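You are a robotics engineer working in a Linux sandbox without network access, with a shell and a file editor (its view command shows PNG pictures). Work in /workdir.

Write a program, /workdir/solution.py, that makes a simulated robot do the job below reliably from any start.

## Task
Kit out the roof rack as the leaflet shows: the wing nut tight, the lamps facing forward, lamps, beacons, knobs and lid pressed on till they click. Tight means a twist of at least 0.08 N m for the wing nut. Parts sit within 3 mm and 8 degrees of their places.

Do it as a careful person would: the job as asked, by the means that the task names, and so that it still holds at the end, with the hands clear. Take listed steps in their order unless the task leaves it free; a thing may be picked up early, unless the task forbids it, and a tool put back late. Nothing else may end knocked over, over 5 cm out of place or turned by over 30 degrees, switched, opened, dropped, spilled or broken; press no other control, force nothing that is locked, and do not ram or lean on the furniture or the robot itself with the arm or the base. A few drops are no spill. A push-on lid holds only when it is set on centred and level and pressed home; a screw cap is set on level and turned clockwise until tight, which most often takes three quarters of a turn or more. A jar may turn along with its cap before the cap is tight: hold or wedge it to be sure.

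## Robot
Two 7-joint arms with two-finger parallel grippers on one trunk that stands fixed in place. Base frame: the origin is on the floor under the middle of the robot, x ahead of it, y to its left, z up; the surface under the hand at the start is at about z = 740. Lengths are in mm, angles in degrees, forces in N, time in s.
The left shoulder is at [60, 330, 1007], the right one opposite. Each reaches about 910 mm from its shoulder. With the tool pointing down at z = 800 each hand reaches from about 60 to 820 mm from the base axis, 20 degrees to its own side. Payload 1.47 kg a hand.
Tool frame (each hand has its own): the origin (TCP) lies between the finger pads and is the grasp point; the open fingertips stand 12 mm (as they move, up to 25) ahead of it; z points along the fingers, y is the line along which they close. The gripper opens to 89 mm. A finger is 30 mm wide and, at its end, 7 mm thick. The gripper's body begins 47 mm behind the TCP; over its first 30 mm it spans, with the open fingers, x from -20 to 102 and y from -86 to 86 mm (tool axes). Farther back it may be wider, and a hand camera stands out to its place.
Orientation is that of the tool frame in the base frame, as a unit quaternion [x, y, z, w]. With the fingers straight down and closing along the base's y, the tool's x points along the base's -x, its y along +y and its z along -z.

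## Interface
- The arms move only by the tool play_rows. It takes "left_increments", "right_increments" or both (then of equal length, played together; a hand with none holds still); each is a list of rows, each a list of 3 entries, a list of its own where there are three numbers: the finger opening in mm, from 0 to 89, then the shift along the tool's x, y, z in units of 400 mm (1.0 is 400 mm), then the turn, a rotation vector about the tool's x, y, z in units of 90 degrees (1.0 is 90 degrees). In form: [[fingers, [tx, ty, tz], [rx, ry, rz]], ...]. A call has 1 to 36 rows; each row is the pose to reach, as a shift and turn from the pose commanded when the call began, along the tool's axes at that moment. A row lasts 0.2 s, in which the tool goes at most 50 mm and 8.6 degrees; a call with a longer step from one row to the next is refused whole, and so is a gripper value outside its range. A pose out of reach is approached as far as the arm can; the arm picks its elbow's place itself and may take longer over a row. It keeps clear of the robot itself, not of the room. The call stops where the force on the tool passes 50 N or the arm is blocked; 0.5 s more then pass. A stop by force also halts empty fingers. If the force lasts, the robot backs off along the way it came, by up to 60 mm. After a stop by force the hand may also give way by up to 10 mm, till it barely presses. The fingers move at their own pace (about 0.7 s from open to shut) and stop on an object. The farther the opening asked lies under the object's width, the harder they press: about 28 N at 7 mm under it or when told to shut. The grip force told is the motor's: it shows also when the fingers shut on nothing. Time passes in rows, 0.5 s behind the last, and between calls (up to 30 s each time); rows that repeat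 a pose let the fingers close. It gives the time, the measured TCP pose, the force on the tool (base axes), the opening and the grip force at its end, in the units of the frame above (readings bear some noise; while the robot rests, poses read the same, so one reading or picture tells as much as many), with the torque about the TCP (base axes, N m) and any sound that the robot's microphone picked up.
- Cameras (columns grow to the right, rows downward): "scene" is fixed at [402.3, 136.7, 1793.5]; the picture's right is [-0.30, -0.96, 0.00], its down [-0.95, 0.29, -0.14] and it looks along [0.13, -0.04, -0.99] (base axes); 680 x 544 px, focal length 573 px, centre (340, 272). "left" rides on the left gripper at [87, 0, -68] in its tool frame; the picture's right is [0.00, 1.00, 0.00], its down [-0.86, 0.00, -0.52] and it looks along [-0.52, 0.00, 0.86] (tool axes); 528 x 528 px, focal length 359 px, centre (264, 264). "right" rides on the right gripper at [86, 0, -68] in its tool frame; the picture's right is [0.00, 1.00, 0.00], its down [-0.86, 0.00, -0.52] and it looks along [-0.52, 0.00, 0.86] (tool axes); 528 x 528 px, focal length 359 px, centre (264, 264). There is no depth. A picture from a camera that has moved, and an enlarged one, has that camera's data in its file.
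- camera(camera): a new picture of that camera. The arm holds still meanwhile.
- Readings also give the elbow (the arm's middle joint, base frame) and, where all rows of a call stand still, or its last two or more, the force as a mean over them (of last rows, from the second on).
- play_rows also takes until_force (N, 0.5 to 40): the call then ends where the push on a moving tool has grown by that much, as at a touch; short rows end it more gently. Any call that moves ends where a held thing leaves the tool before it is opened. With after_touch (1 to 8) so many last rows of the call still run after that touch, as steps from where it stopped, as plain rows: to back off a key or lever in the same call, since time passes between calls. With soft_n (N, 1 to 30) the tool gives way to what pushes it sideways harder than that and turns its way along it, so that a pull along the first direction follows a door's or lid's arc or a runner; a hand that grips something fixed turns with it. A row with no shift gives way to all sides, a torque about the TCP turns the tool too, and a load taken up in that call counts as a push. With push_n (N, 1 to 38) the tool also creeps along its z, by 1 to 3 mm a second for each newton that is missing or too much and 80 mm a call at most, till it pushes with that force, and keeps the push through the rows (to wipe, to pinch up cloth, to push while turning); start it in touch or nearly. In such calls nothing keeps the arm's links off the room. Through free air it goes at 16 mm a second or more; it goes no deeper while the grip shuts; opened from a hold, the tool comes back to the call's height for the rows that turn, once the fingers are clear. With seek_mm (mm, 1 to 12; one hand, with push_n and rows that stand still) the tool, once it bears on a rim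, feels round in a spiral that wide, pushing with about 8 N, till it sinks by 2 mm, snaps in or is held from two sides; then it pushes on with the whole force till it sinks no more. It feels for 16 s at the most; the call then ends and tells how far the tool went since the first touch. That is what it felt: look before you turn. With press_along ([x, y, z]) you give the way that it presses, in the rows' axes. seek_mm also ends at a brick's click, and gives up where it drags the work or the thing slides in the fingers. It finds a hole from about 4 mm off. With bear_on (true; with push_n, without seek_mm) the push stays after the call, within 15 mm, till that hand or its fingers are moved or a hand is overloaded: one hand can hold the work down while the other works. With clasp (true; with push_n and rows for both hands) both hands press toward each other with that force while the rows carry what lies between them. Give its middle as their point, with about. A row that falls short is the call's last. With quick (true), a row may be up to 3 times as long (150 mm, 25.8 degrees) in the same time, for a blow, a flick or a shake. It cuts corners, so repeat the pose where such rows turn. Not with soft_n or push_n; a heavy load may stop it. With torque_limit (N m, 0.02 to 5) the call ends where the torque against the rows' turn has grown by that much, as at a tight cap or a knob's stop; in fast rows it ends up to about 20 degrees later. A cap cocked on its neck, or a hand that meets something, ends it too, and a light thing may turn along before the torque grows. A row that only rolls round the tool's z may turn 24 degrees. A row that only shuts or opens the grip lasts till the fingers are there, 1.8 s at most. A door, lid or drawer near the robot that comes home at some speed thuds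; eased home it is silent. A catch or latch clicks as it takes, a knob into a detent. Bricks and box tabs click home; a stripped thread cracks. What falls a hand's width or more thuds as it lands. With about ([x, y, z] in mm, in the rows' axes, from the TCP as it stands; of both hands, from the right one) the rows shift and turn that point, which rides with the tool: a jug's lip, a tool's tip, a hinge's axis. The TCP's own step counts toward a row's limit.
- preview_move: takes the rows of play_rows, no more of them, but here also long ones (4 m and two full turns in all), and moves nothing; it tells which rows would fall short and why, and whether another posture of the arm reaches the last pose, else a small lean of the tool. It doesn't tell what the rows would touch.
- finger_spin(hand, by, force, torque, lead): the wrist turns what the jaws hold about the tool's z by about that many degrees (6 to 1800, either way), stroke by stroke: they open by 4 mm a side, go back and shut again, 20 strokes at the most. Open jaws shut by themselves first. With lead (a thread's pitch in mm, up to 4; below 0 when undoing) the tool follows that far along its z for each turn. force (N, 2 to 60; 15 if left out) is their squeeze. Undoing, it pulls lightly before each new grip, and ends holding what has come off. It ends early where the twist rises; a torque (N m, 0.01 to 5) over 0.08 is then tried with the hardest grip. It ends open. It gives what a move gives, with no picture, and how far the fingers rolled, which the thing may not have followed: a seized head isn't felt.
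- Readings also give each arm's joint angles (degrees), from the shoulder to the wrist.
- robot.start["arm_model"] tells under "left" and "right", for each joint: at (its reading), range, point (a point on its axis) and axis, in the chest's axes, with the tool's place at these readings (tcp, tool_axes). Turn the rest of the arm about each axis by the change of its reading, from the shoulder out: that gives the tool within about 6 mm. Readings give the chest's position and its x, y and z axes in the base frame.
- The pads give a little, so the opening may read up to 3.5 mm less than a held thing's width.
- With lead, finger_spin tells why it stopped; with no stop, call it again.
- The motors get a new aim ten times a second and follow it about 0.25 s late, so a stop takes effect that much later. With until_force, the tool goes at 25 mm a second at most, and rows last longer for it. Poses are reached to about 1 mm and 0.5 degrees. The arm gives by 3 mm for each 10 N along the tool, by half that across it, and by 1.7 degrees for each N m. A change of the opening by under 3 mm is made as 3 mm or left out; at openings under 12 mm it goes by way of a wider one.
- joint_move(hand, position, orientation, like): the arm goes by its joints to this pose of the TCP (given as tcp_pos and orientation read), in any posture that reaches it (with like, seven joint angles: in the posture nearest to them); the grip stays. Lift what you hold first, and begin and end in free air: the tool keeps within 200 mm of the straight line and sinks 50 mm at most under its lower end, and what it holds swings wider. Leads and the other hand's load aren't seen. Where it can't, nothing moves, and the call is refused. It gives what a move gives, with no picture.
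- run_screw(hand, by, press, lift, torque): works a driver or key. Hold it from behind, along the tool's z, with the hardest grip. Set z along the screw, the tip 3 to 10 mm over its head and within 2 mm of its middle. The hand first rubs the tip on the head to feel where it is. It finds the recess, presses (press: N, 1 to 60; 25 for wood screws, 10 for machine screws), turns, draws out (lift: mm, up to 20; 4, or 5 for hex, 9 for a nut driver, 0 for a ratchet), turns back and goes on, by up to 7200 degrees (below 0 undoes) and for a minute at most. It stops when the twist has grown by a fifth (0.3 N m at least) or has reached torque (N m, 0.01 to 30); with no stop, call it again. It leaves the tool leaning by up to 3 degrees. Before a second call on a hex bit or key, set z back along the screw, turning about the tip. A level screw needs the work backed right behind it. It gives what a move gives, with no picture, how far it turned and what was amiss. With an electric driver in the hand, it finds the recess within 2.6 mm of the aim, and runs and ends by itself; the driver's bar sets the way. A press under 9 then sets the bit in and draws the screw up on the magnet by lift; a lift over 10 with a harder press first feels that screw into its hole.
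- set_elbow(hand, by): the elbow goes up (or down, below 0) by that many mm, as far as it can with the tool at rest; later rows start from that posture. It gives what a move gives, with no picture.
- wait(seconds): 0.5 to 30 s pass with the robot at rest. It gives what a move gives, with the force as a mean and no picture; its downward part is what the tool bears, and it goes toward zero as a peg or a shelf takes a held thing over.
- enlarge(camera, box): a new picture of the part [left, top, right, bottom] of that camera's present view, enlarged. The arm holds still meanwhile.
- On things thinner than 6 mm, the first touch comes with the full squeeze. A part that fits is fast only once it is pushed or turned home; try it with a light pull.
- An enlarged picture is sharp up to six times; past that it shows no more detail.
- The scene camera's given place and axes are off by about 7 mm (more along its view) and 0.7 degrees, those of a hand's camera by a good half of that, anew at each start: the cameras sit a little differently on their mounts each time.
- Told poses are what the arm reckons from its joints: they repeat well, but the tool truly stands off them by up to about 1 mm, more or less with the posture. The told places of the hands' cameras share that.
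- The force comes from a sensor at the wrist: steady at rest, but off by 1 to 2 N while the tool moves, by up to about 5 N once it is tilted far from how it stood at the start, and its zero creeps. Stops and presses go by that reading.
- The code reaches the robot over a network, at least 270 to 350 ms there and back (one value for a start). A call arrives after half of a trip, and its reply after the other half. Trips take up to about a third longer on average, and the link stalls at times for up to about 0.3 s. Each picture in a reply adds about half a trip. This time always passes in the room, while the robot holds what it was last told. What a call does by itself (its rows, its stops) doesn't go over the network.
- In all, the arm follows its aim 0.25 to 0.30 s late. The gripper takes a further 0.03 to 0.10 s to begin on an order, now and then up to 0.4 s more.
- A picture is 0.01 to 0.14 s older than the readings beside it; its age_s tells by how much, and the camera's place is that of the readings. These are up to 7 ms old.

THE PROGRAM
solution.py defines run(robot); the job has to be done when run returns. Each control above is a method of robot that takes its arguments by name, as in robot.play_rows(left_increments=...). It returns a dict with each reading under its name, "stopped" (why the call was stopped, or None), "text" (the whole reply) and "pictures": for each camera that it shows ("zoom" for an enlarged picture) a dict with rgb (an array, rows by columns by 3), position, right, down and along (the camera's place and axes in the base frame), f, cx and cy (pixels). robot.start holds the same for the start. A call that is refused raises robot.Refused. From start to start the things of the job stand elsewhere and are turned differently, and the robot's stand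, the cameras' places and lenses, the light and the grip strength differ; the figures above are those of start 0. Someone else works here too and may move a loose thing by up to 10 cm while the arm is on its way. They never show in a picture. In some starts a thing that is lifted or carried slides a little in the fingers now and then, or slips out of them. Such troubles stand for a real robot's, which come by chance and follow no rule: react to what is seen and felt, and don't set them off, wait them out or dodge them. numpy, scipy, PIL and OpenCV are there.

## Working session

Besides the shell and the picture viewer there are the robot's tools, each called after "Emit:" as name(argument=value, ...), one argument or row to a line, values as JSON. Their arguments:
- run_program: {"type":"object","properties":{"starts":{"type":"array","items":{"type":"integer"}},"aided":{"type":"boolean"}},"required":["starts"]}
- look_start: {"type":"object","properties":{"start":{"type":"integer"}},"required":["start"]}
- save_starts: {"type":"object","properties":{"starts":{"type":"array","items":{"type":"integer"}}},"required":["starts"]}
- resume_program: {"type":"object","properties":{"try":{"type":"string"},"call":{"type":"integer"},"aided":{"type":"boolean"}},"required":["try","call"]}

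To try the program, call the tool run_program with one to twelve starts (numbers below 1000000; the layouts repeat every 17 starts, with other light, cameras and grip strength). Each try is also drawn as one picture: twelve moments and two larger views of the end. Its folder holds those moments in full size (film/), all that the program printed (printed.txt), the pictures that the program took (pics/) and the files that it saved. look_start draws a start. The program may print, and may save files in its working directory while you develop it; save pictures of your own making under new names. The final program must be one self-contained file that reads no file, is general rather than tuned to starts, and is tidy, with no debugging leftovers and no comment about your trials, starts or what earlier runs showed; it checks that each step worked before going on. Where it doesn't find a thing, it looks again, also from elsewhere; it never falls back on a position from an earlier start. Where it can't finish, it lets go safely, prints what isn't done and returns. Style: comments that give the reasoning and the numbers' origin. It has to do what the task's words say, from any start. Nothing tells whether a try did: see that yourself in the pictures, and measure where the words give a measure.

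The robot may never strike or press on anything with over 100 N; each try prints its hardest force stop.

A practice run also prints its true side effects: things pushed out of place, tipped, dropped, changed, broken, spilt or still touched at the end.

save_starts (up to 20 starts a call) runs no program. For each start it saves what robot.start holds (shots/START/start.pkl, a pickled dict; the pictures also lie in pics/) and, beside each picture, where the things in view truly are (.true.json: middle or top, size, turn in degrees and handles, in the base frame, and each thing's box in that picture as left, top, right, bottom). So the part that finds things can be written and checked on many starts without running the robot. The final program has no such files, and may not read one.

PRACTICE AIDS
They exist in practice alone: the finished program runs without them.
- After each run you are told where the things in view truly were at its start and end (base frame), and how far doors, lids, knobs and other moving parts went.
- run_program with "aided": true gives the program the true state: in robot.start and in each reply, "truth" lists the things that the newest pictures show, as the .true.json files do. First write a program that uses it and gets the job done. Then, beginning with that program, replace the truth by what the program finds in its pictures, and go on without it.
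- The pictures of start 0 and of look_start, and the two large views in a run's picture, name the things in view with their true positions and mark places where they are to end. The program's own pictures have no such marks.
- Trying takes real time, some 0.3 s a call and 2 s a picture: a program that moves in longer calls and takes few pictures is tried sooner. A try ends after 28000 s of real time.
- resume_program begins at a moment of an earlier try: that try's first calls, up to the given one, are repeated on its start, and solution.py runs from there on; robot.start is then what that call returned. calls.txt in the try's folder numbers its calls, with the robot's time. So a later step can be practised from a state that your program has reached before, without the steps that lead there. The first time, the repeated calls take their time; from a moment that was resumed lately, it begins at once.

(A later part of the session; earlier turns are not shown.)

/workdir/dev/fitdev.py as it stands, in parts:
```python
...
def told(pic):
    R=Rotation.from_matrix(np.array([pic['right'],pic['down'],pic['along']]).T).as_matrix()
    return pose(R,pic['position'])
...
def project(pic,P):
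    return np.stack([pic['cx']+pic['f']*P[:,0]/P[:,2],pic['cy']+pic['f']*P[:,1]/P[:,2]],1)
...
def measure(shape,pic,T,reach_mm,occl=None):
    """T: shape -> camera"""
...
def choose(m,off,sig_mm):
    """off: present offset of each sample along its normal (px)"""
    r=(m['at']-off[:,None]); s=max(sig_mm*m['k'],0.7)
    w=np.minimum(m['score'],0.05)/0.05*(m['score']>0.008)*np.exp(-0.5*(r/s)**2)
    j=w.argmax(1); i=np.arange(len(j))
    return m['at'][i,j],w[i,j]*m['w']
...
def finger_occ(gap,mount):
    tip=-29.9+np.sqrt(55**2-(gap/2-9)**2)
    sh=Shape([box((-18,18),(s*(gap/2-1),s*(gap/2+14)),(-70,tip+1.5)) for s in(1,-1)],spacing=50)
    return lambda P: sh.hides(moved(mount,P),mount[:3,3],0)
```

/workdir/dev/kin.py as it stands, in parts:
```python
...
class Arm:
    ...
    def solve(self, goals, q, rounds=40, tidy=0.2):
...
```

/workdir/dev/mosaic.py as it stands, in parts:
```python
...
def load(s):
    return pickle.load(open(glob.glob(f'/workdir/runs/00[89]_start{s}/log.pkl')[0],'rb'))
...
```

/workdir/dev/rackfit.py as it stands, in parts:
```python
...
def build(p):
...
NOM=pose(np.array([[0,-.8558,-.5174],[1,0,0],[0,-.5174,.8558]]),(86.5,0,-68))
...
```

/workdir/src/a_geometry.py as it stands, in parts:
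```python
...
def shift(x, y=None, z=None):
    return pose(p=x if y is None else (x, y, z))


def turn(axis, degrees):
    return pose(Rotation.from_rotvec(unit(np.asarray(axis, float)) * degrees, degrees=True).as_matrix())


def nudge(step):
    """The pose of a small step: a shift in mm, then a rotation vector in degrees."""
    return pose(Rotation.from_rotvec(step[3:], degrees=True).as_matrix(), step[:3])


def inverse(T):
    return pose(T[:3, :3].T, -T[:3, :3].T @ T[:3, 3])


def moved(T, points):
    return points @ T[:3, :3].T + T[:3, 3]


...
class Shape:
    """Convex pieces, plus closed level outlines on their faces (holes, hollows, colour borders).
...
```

```bash
cd /workdir; grep -v "^jm\|^grip" runs/010_start0/log.txt | tail -n +25 | cut -c1-170 | grep -v "^right\|^chest\|^left j" | head -90; cat > dev/steps.py <<'EOF'
from rackfit import *
L=pickle.load(open('/workdir/runs/010_start0/log.pkl','rb'))
p=json.load(open('rack.json')); S=Shape(*build(p))
NOM[:3,:3]=Rotation.from_matrix(NOM[:3,:3]).as_matrix()
C=nudge(np.array([1.52,0.25,3.03,0.11,-0.07,-0.37])); occ=finger_occ(84,NOM)
K=shift(615.6,70.3,771)@turn(Z,.14); cmd=np.zeros(3)
for l in L:
    T=inverse(told(l['pic'])@C)@K; x=np.zeros(3)
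    for reach in(1.5,.8,.5):
        m=measure(S,l['pic'],T@shift(x),reach,occ); P=S.points[m['idx']]
        J=np.stack([((project(l['pic'],moved(T@shift(x+.01*e),P))-m['uv'])*m['nrm']).sum(1)/.01 for e in np.eye(3)],1); d=np.zeros(3)
        for s in np.geomspace(reach/1.5,.2,5):
            at,w=choose(m,J@d,s); d=np.linalg.solve(J.T@(J*w[:,None]),J.T@(w*at))
        x=x+d
    if len(l['tag'])>4: cmd+=eval(l['tag'][5:])
    else: c0=told(l['pic'])[:3,3]; t0=np.array(l['read']['left_tcp_pos']); x0=x
    c=told(l['pic'])[:3,3]-c0
    print(l['tag'].ljust(20),'true-cmd',c-(x-x0)-cmd,'toldcam-true',x-x0,'toldtool-true',l['read']['left_tcp_pos']-t0-c+x-x0,w.mean().round(2))
EOF
cd dev; python3 steps.py
```

```text
move left [653.  232.5 782.1] err [-0.29  0.3  -0.2 ] [0.06 0.22 0.34] None [] t 54.0 F [-0.2, 0.1, 0.9] 0.88
[ 0.  0. 12.] [652.9, 232.8, 774.9] [-0.4, -0.2, 0.6] stopped in row 11 (left hand): the force on the tool changed by as much as was asked; the commanded pose now lies on
TOUCH 18 0 749.8  about the tool's z of: [180.0, -220.0]
stopped in row 11 (left hand): the force on the tool changed by as much as was asked; the commanded pose now lies on the row's line, as far along as the tool got
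[652.9, 232.8, 774.9] [-0.4, -0.2, 0.5]
[0. 0. 0.] [653.0, 232.8, 774.9] [-0.5, -0.2, 0.3] None 59.7
[0. 0. 1.] [653.1, 232.8, 774.8] [-0.9, -0.1, 2.0] None 61.1
[0. 0. 1.] [653.1, 232.8, 774.8] [-1.9, 0.2, 4.2] None 62.2
[ 0.  0. -2.] [653.0, 232.8, 774.9] [0.0, -0.2, 0.9] None 63.4
[  0.   0. -70.] [652.5, 232.2, 844.6] [-0.2, -0.2, 0.2] None 65.0
move left [653.  232.5 777.9] err [ 0.21  0.   -0.53] [ 0.06  0.22 -0.27] None [] t 69.2 F [-0.5, -0.1, -0.2] 1.54
[ 0.  0. 12.] [653.5, 232.6, 770.8] [-0.6, -0.2, 1.0] stopped in row 11 (left hand): the force on the tool changed by as much as was asked; the commanded pose now lies on
TOUCH 60 0 749.8669398914446  about the tool's z of: [180.0, -220.0]
stopped in row 11 (left hand): the force on the tool changed by as much as was asked; the commanded pose now lies on the row's line, as far along as the tool got
[653.6, 232.6, 770.8] [-0.6, 0.0, 0.8]
[0. 0. 0.] [653.6, 232.6, 770.8] [-0.7, -0.1, 0.7] None 74.8
[0. 0. 1.] [653.7, 232.5, 770.7] [-0.8, -0.1, 2.2] None 75.9
[0. 0. 1.] [653.7, 232.6, 770.5] [-1.9, 0.2, 4.6] None 77.0
[ 0.  0. -2.] [653.6, 232.6, 770.7] [-0.2, -0.1, 1.2] None 78.2
[  0.   0. -70.] [652.4, 232.9, 840.3] [-0.5, -0.3, -0.2] None 79.6
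move left [653.  232.5 769.5] err [-0.09  0.1  -0.63] [0.   0.   0.34] None [] t 83.8 F [-0.5, -0.1, -0.1] 2.44
[ 0.  0. 12.] [653.6, 232.5, 761.9] [-0.2, -0.2, 0.7] stopped in row 11 (left hand): the force on the tool changed by as much as was asked; the commanded pose now lies on
TOUCH 88 0 749.3735931288071  about the tool's z of: [180.0, -220.0]
stopped in row 11 (left hand): the force on the tool changed by as much as was asked; the commanded pose now lies on the row's line, as far along as the tool got
[653.6, 232.5, 761.9] [-0.2, 0.0, 0.6]
[0. 0. 0.] [653.6, 232.5, 761.9] [-0.5, -0.2, 0.5] None 89.5
[0. 0. 1.] [653.7, 232.5, 761.8] [-0.7, 0.0, 2.2] None 90.7
[0. 0. 1.] [653.7, 232.5, 761.7] [-1.6, 0.1, 4.4] None 91.8
[ 0.  0. -2.] [653.7, 232.4, 761.9] [0.1, -0.4, 1.3] None 93.0
[  0.   0. -70.] [652.9, 232.4, 831.8] [-0.2, -0.3, 0.2] None 94.6
move left [640.4 239.8 786.2] err [-0.48  1.02 -0.44] [0.38 0.27 0.2 ] None [] t 100.0 F [0.1, -0.4, 0.2] 1.75
[-6.          0.         10.39230485] [639.8, 240.7, 778.8] [-0.1, -0.6, 0.3] stopped in row 9 (left hand): the force on the tool changed by as much as was asked; the com
TOUCH 18 30 749.5627623650105 n about the tool's z of: [200.0, -260.0]
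stopped in row 9 (left hand): the force on the tool changed by as much as was asked; the commanded pose now lies on the row's line, as far along as the tool got
[639.8, 240.7, 778.8] [-0.3, -0.6, 0.3]
[0. 0. 0.] [639.8, 240.6, 778.8] [-0.3, -0.5, 0.3] None 105.2
[-0.5        0.         0.8660254] [639.9, 240.7, 778.8] [-0.8, -0.6, 2.4] None 106.3
[-0.5        0.         0.8660254] [639.9, 240.7, 778.8] [-1.3, -0.6, 4.7] None 107.5
[ 1.          0.         -1.73205081] [639.8, 240.7, 778.8] [0.1, -0.7, 1.1] None 108.7
[ 35.           0.         -60.62177826] [639.9, 240.0, 848.7] [0.0, -0.5, -0.1] None 110.2
move left [639.6 240.2 786.2] err [ 0.18 -0.02  1.36] [-0.13 -0.08  0.02] None [] t 115.8 F [-0.2, -0.6, 0.6] 2.34
[ 6.          0.         10.39230485] [639.6, 240.2, 778.6] [-0.5, 0.0, 0.8] stopped in row 12 (left hand): the force on the tool changed by as much as was asked; the com
TOUCH 18 -30 749.3627623650107  about the tool's z of: [170.0, -200.0]
stopped in row 12 (left hand): the force on the tool changed by as much as was asked; the commanded pose now lies on the row's line, as far along as the tool got
[639.6, 240.2, 778.6] [-0.3, -0.2, 0.2]
[0. 0. 0.] [639.6, 240.2, 778.6] [-0.4, 0.1, 0.3] None 121.7
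[0.5       0.        0.8660254] [639.6, 240.2, 778.6] [-1.0, 0.2, 2.5] None 122.8
[0.5       0.        0.8660254] [639.6, 240.2, 778.5] [-1.9, 0.3, 4.6] None 124.0
[-1.          0.         -1.73205081] [639.6, 240.2, 778.6] [-0.4, 0.0, 0.9] None 125.1
[-35.           0.         -60.62177826] [639.6, 240.2, 848.1] [-0.2, -0.5, -0.1] None 126.5
refused left [652.32980947 232.88138118 855.54038106] [False] [ 21.  75. -18.  29.  -3. 132. -27.] it found no way there; nothing moved
move left [652.3 232.9 782.5] err [-12.73   6.72  62.96] [-14.21 -24.84  -0.04] None [] t 129.3 F [-0.2, -0.6, -0.1] 1.2
[10.39230485  0.          6.        ] [641.7, 237.5, 835.2] [-0.2, -0.2, 0.4] None 132.7
TOUCH 18 -60 809.6596189432335 p: 88.8
[641.6, 237.6, 835.0] [-0.2, -0.2, 0.2]
[0. 0. 0.] [641.6, 237.6, 835.0] [-0.3, -0.3, 0.4] None 135.2
[0.8660254 0.        0.5      ] [642.5, 237.5, 834.1] [-0.1, -0.1, 0.0] None 136.4
[0.8660254 0.        0.5      ] [642.4, 237.3, 832.9] [-0.2, -0.2, 0.3] None 137.5
[-1.73205081  0.         -1.        ] [641.4, 237.7, 834.8] [-0.1, -0.6, 0.3] None 138.7
[-60.62177826   0.         -35.        ] [613.1, 254.4, 896.9] [-0.5, -0.5, 0.1] None 140.2
step                 true-cmd [0. 0. 0.] toldcam-true [0. 0. 0.] toldtool-true [0. 0. 0.] 0.78
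step (0, 0, 0)       true-cmd [-0.13  0.11 -0.22] toldcam-true [ 0.03 -0.11  0.12] toldtool-true [ 0.03 -0.11  0.12] 0.77
step (1, 0, 0)       true-cmd [-0.23 -0.14 -0.23] toldcam-true [0.43 0.14 0.13] toldtool-true [-0.07 -0.16  0.03] 0.78
step (1, 0, 0)       true-cmd [-0.28 -0.47 -0.22] toldcam-true [0.38 0.27 0.22] toldtool-true [-0.02 -0.03  0.32] 0.78
step (1, 0, 0)       true-cmd [-0.05  0.22 -0.26] toldcam-true [0.25 0.28 0.06] toldtool-true [ 0.25 -0.12  0.36] 0.77
step (-1, 0, 0)      true-cmd [-0.05  0.51 -0.18] toldcam-true [ 0.35 -0.01 -0.02] toldtool-true [-0.15  0.09 -0.02] 0.78
step (-1, 0, 0)      true-cmd [-0.28 -0.17 -0.22] toldcam-true [ 0.28  0.17 -0.08] toldtool-true [ 0.08 -0.13  0.02] 0.78
step (0, 0.5, 0)     true-cmd [-0.02  0.31 -0.27] toldcam-true [0.32 0.19 0.17] toldtool-true [ 0.22  0.09 -0.03] 0.79
step (0, 0.5, 0)     true-cmd [-0.02 -0.22 -0.27] toldcam-true [0.32 0.12 0.17] toldtool-true [ 0.12  0.12 -0.03] 0.79
step (0, -0.5, 0)    true-cmd [-0.02  0.29 -0.28] toldcam-true [0.32 0.11 0.18] toldtool-true [ 0.12  0.11 -0.02] 0.79
step (0, -0.5, 0)    true-cmd [-0.34 -0.19 -0.34] toldcam-true [0.34 0.09 0.14] toldtool-true [ 0.04 -0.01  0.04] 0.78
step (10, 0, 0)      true-cmd [-0.48  0.16 -0.06] toldcam-true [0.28 0.14 0.16] toldtool-true [0.18 0.04 0.16] 0.76
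step (10, 0, 0)      true-cmd [-0.08  0.28 -0.43] toldcam-true [0.28 0.32 0.03] toldtool-true [-0.92  0.22  0.23] 0.76
step (10, 0, 0)      true-cmd [-0.63 -0.36 -0.13] toldcam-true [0.43 0.16 0.03] toldtool-true [-0.07 -0.14  0.03] 0.75
step (10, 0, 0)      true-cmd [-0.53  0.12 -0.55] toldcam-true [0.33 0.18 0.15] toldtool-true [ 0.03 -0.32  0.45] 0.72
step (0, 10, 0)      true-cmd [-0.05 -0.08 -0.49] toldcam-true [0.25 0.38 0.19] toldtool-true [ 0.05 -0.52  0.19] 0.74
step (0, 10, 0)      true-cmd [-0.33 -0.55 -0.07] toldcam-true [0.43 0.25 0.07] toldtool-true [-0.27 -0.15 -0.43] 0.73
step (0, 10, 0)      true-cmd [-0.21  0.39 -0.11] toldcam-true [0.41 0.11 0.01] toldtool-true [-0.19 -0.39 -0.09] 0.76
step (0, 0, 10)      true-cmd [-0.36  0.22 -0.36] toldcam-true [0.36 0.08 0.16] toldtool-true [-0.34 -0.02  0.66] 0.76
step (0, 0, 10)      true-cmd [-0.81  0.29 -0.16] toldcam-true [ 0.51  0.21 -0.04] toldtool-true [0.21 0.01 0.16] 0.76
step (0, 0, -10)     true-cmd [-0.44  0.17  0.12] toldcam-true [0.24 0.13 0.18] toldtool-true [0.24 0.13 0.18] 0.75
step (0, 0, -10)     true-cmd [-0.29  0.1  -0.11] toldcam-true [0.49 0.2  0.01] toldtool-true [ 0.29 -0.3   0.51] 0.76
step (0, 0, -10)     true-cmd [-0.8   0.28 -0.4 ] toldcam-true [ 0.3   0.12 -0.2 ] toldtool-true [ 0.   -0.08 -0.2 ] 0.78
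step (0, 0, -10)     true-cmd [-0.36  0.13 -0.09] toldcam-true [0.16 0.27 0.09] toldtool-true [-0.04 -0.03 -0.21] 0.77
step (0, 0, 0)       true-cmd [-0.33  0.13 -0.03] toldcam-true [0.23 0.27 0.13] toldtool-true [ 0.03 -0.03 -0.07] 0.77
```

```bash
cd /workdir && ls -la . src dev runs && cat src/a_geometry.py
```

```text
.:
total 44
drwxr-xr-x  9 agent agent 4096 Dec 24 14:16 .
drwxr-xr-x 22 root  root  4096 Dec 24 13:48 ..
drwxr-xr-x  3 agent agent 4096 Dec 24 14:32 dev
drwxr-xr-x  2 agent agent 4096 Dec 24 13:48 pics
drwxr-xr-x 28 agent agent 4096 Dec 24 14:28 runs
drwxr-xr-x 19 agent agent 4096 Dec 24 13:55 shots
-rw-r--r--  1 agent agent 1492 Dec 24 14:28 solution.py
drwxr-xr-x  2 agent agent 4096 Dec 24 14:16 src
drwxr-xr-x  3 agent agent 4096 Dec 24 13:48 start0
drwxr-xr-x  2 agent agent 4096 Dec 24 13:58 view

dev:
total 88
drwxr-xr-x 3 agent agent  4096 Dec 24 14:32 .
drwxr-xr-x 9 agent agent  4096 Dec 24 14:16 ..
drwxr-xr-x 2 agent agent  4096 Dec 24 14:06 __pycache__
-rw-r--r-- 1 agent agent  3044 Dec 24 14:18 fitdev.py
-rw-r--r-- 1 agent agent  1120 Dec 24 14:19 he.py
-rw-r--r-- 1 agent agent  2727 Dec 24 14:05 kin.py
-rw-r--r-- 1 agent agent  3471 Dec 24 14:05 lib0.py
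-rw-r--r-- 1 agent agent   365 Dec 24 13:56 m.py
-rw-r--r-- 1 agent agent   734 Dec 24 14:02 mont.py
-rw-r--r-- 1 agent agent  1793 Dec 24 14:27 mosaic.py
-rw-r--r-- 1 agent agent  1173 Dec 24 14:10 ortho.py
-rw-r--r-- 1 agent agent   693 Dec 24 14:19 rack.json
-rw-r--r-- 1 agent agent  4637 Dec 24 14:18 rackfit.py
-rw-r--r-- 1 agent agent 21886 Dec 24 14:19 rackposes.pkl
-rw-r--r-- 1 agent agent  1062 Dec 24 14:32 steps.py
-rw-r--r-- 1 agent agent   612 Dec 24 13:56 t.py

runs:
total 112
drwxr-xr-x 28 agent agent 4096 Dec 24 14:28 .
drwxr-xr-x  9 agent agent 4096 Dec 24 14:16 ..
drwxr-xr-x  4 agent agent 4096 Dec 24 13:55 002_start0
drwxr-xr-x  4 agent agent 4096 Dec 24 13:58 003_start0
drwxr-xr-x  4 agent agent 4096 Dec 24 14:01 004_start0
drwxr-xr-x  4 agent agent 4096 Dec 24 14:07 005_start0
drwxr-xr-x  4 agent agent 4096 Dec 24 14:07 005_start17
drwxr-xr-x  4 agent agent 4096 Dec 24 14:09 006_start0
drwxr-xr-x  4 agent agent 4096 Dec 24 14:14 007_start0
drwxr-xr-x  4 agent agent 4096 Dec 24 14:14 007_start17
drwxr-xr-x  4 agent agent 4096 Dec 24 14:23 008_start102
drwxr-xr-x  4 agent agent 4096 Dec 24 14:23 008_start103
drwxr-xr-x  4 agent agent 4096 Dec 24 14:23 008_start104
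drwxr-xr-x  4 agent agent 4096 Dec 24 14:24 008_start105
drwxr-xr-x  4 agent agent 4096 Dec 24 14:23 008_start106
drwxr-xr-x  4 agent agent 4096 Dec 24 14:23 008_start107
drwxr-xr-x  4 agent agent 4096 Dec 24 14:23 008_start108
drwxr-xr-x  4 agent agent 4096 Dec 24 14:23 008_start109
drwxr-xr-x  4 agent agent 4096 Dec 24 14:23 008_start110
drwxr-xr-x  4 agent agent 4096 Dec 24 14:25 009_start111
drwxr-xr-x  4 agent agent 4096 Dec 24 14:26 009_start112
drwxr-xr-x  4 agent agent 4096 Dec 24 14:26 009_start113
drwxr-xr-x  4 agent agent 4096 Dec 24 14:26 009_start114
drwxr-xr-x  4 agent agent 4096 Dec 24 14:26 009_start115
drwxr-xr-x  4 agent agent 4096 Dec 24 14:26 009_start116
drwxr-xr-x  4 agent agent 4096 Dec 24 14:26 009_start117
drwxr-xr-x  4 agent agent 4096 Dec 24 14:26 009_start118
drwxr-xr-x  4 agent agent 4096 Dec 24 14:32 010_start0

src:
total 16
drwxr-xr-x 2 agent agent 4096 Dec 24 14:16 .
drwxr-xr-x 9 agent agent 4096 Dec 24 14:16 ..
-rw-r--r-- 1 agent agent 6483 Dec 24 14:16 a_geometry.py
import itertools

import cv2
import numpy as np
from scipy import ndimage
from scipy.spatial import ConvexHull
from scipy.spatial.transform import Rotation

# ---------------------------------------------------------------------------------------------
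# Poses: 4 x 4 matrices, lengths in mm, angles in degrees unless said otherwise.
# ---------------------------------------------------------------------------------------------

X, Y, Z = np.eye(3)


def unit(v):
    return v / np.linalg.norm(v, axis=-1, keepdims=True)


def pose(R=np.eye(3), p=(0, 0, 0)):
    T = np.eye(4)
    T[:3, :3], T[:3, 3] = R, p
    return T


def shift(x, y=None, z=None):
    return pose(p=x if y is None else (x, y, z))


def turn(axis, degrees):
    return pose(Rotation.from_rotvec(unit(np.asarray(axis, float)) * degrees, degrees=True).as_matrix())


def nudge(step):
    """The pose of a small step: a shift in mm, then a rotation vector in degrees."""
    return pose(Rotation.from_rotvec(step[3:], degrees=True).as_matrix(), step[:3])


def inverse(T):
    return pose(T[:3, :3].T, -T[:3, :3].T @ T[:3, 3])


def moved(T, points):
    return points @ T[:3, :3].T + T[:3, 3]


def rotation_vector(T):
    return Rotation.from_matrix(T[..., :3, :3]).as_rotvec(degrees=True)


def angle_between(a, b):
    return np.degrees(np.arccos(np.clip(np.sum(unit(a) * unit(b), -1), -1, 1)))


def swing(a, b):
    """The shortest turn that takes direction a to direction b."""
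    axis = np.cross(a, b)
    if np.linalg.norm(axis) < 1e-9:
        axis = np.cross(a, X if abs(unit(a)[0]) < 0.9 else Y)
    return turn(axis, angle_between(a, b))


def about(point, T):
    return shift(point) @ T @ shift(-np.asarray(point))


# ---------------------------------------------------------------------------------------------
# Shapes: unions of convex pieces, each given by its corners.
# ---------------------------------------------------------------------------------------------

def box(xs, ys, zs):
    return np.array(list(itertools.product(xs, ys, zs)), float)


def circle(radius, z, at=(0, 0), n=32):
    a = np.arange(n) * 2 * np.pi / n
    return np.stack([at[0] + radius * np.cos(a), at[1] + radius * np.sin(a), np.full(n, z)], 1)


def lathe(profile, at=(0, 0), n=32):
    """A round piece from its (radius, height) profile."""
    return np.vstack([circle(r, z, at, n) for r, z in profile])


def rounded(length, width, radius, z, at=(0, 0)):
    """The outline of a rectangle with round corners."""
    a = np.radians([q * 90 + s for q in range(4) for s in (0, 22.5, 45, 67.5, 90)])
    sx, sy = np.repeat([1, -1, -1, 1], 5), np.repeat([1, 1, -1, -1], 5)
    return np.stack([at[0] + sx * (length / 2 - radius) + radius * np.cos(a),
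                     at[1] + sy * (width / 2 - radius) + radius * np.sin(a), np.full(20, z)], 1)


class Shape:
    """Convex pieces, plus closed level outlines on their faces (holes, hollows, colour borders).

    All edges are cut into samples. A sample shows in a picture where one of its two faces
    looks toward the camera and the other away, or where both show and meet at a sharp angle.
    """

    def __init__(self, pieces, outlines=(), spacing=1.5):
        self.pieces = pieces
        self.corners = np.vstack(pieces)
        self.planes = []
        ends, faces, first = [], [], 0
        for piece in pieces:
            hull = ConvexHull(piece)
            self.planes.append(hull.equations[np.unique(hull.equations.round(4), axis=0, return_index=True)[1]])
            normals = hull.equations[:, :3]
            for f, k in zip(*np.nonzero(hull.neighbors > np.arange(len(normals))[:, None])):
                g = hull.neighbors[f, k]
                if normals[f] @ normals[g] < 0.9999:
                    ends.append(np.delete(hull.simplices[f], k) + first)
                    faces.append([normals[f], normals[g]])
            first += len(piece)
        solid = len(ends)
        for line, normal in outlines:
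            for k in range(len(line)):
                ends.append([first + k, first + (k + 1) % len(line)])
                faces.append([normal, normal])
            first += len(line)
        nodes = np.vstack([self.corners] + [line for line, _ in outlines])
        ends, faces = np.array(ends), np.array(faces, float)
        span = nodes[ends[:, 1]] - nodes[ends[:, 0]]
        length = np.linalg.norm(span, axis=1)
        count = np.ceil(length / spacing).astype(int)
        edge = np.repeat(np.arange(len(ends)), count)
        share = np.concatenate([(np.arange(n) + 0.5) / n for n in count])
        points = nodes[ends[edge, 0]] + share[:, None] * span[edge]
        sharp = (np.sum(faces[:, 0] * faces[:, 1], 1) < np.cos(np.radians(28))) | (np.arange(len(ends)) >= solid)
        # An edge that lies inside another piece, or flush with it, does not show.
        keep = (self.depth(points + 0.05 * unit(faces[edge].sum(1))) > 0) | (edge >= solid)
        edge = edge[keep]
        self.points, self.faces, self.sharp = points[keep], faces[edge], sharp[edge]
        self.along, self.weight = unit(span[edge]), (length / count / spacing)[edge]
        self.ends, self.share = ends[edge], share[keep]
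        self.middle = (self.corners.min(0) + self.corners.max(0)) / 2
        self.radius = np.linalg.norm(self.corners - self.middle, axis=1).max()

    def depth(self, points):
        """Roughly how far the points lie outside the shape; below zero inside."""
        return np.min([(points @ e[:, :3].T + e[:, 3]).max(1) for e in self.planes], 0)

    def hides(self, points, eye, margin=-0.08):
        """Which points the shape, grown by the margin, hides from the eye."""
        hidden = np.zeros(len(points), bool)
        rays = eye - points
        for e in self.planes:
            rate = rays @ e[:, :3].T
            rate[np.abs(rate) < 1e-9] = 1e-9
            cross = (margin - points @ e[:, :3].T - e[:, 3]) / rate
            enter = np.where(rate < 0, cross, 0).max(1).clip(0)
            hidden |= enter < np.where(rate > 0, cross, 1).min(1).clip(None, 1)
        return hidden

    def showing(self, eye):
        """The samples that show from the eye, and which of them lie on a piece's outline."""
        facing = np.einsum('nij,nj->ni', self.faces, unit(eye - self.points))
        rim = facing[:, 0] * facing[:, 1] < 0
        index = np.nonzero(rim | (self.sharp & (facing.min(1) > 0.15)))[0]
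        index = index[~self.hides(self.points[index], eye)]
        return index, rim[index]
```

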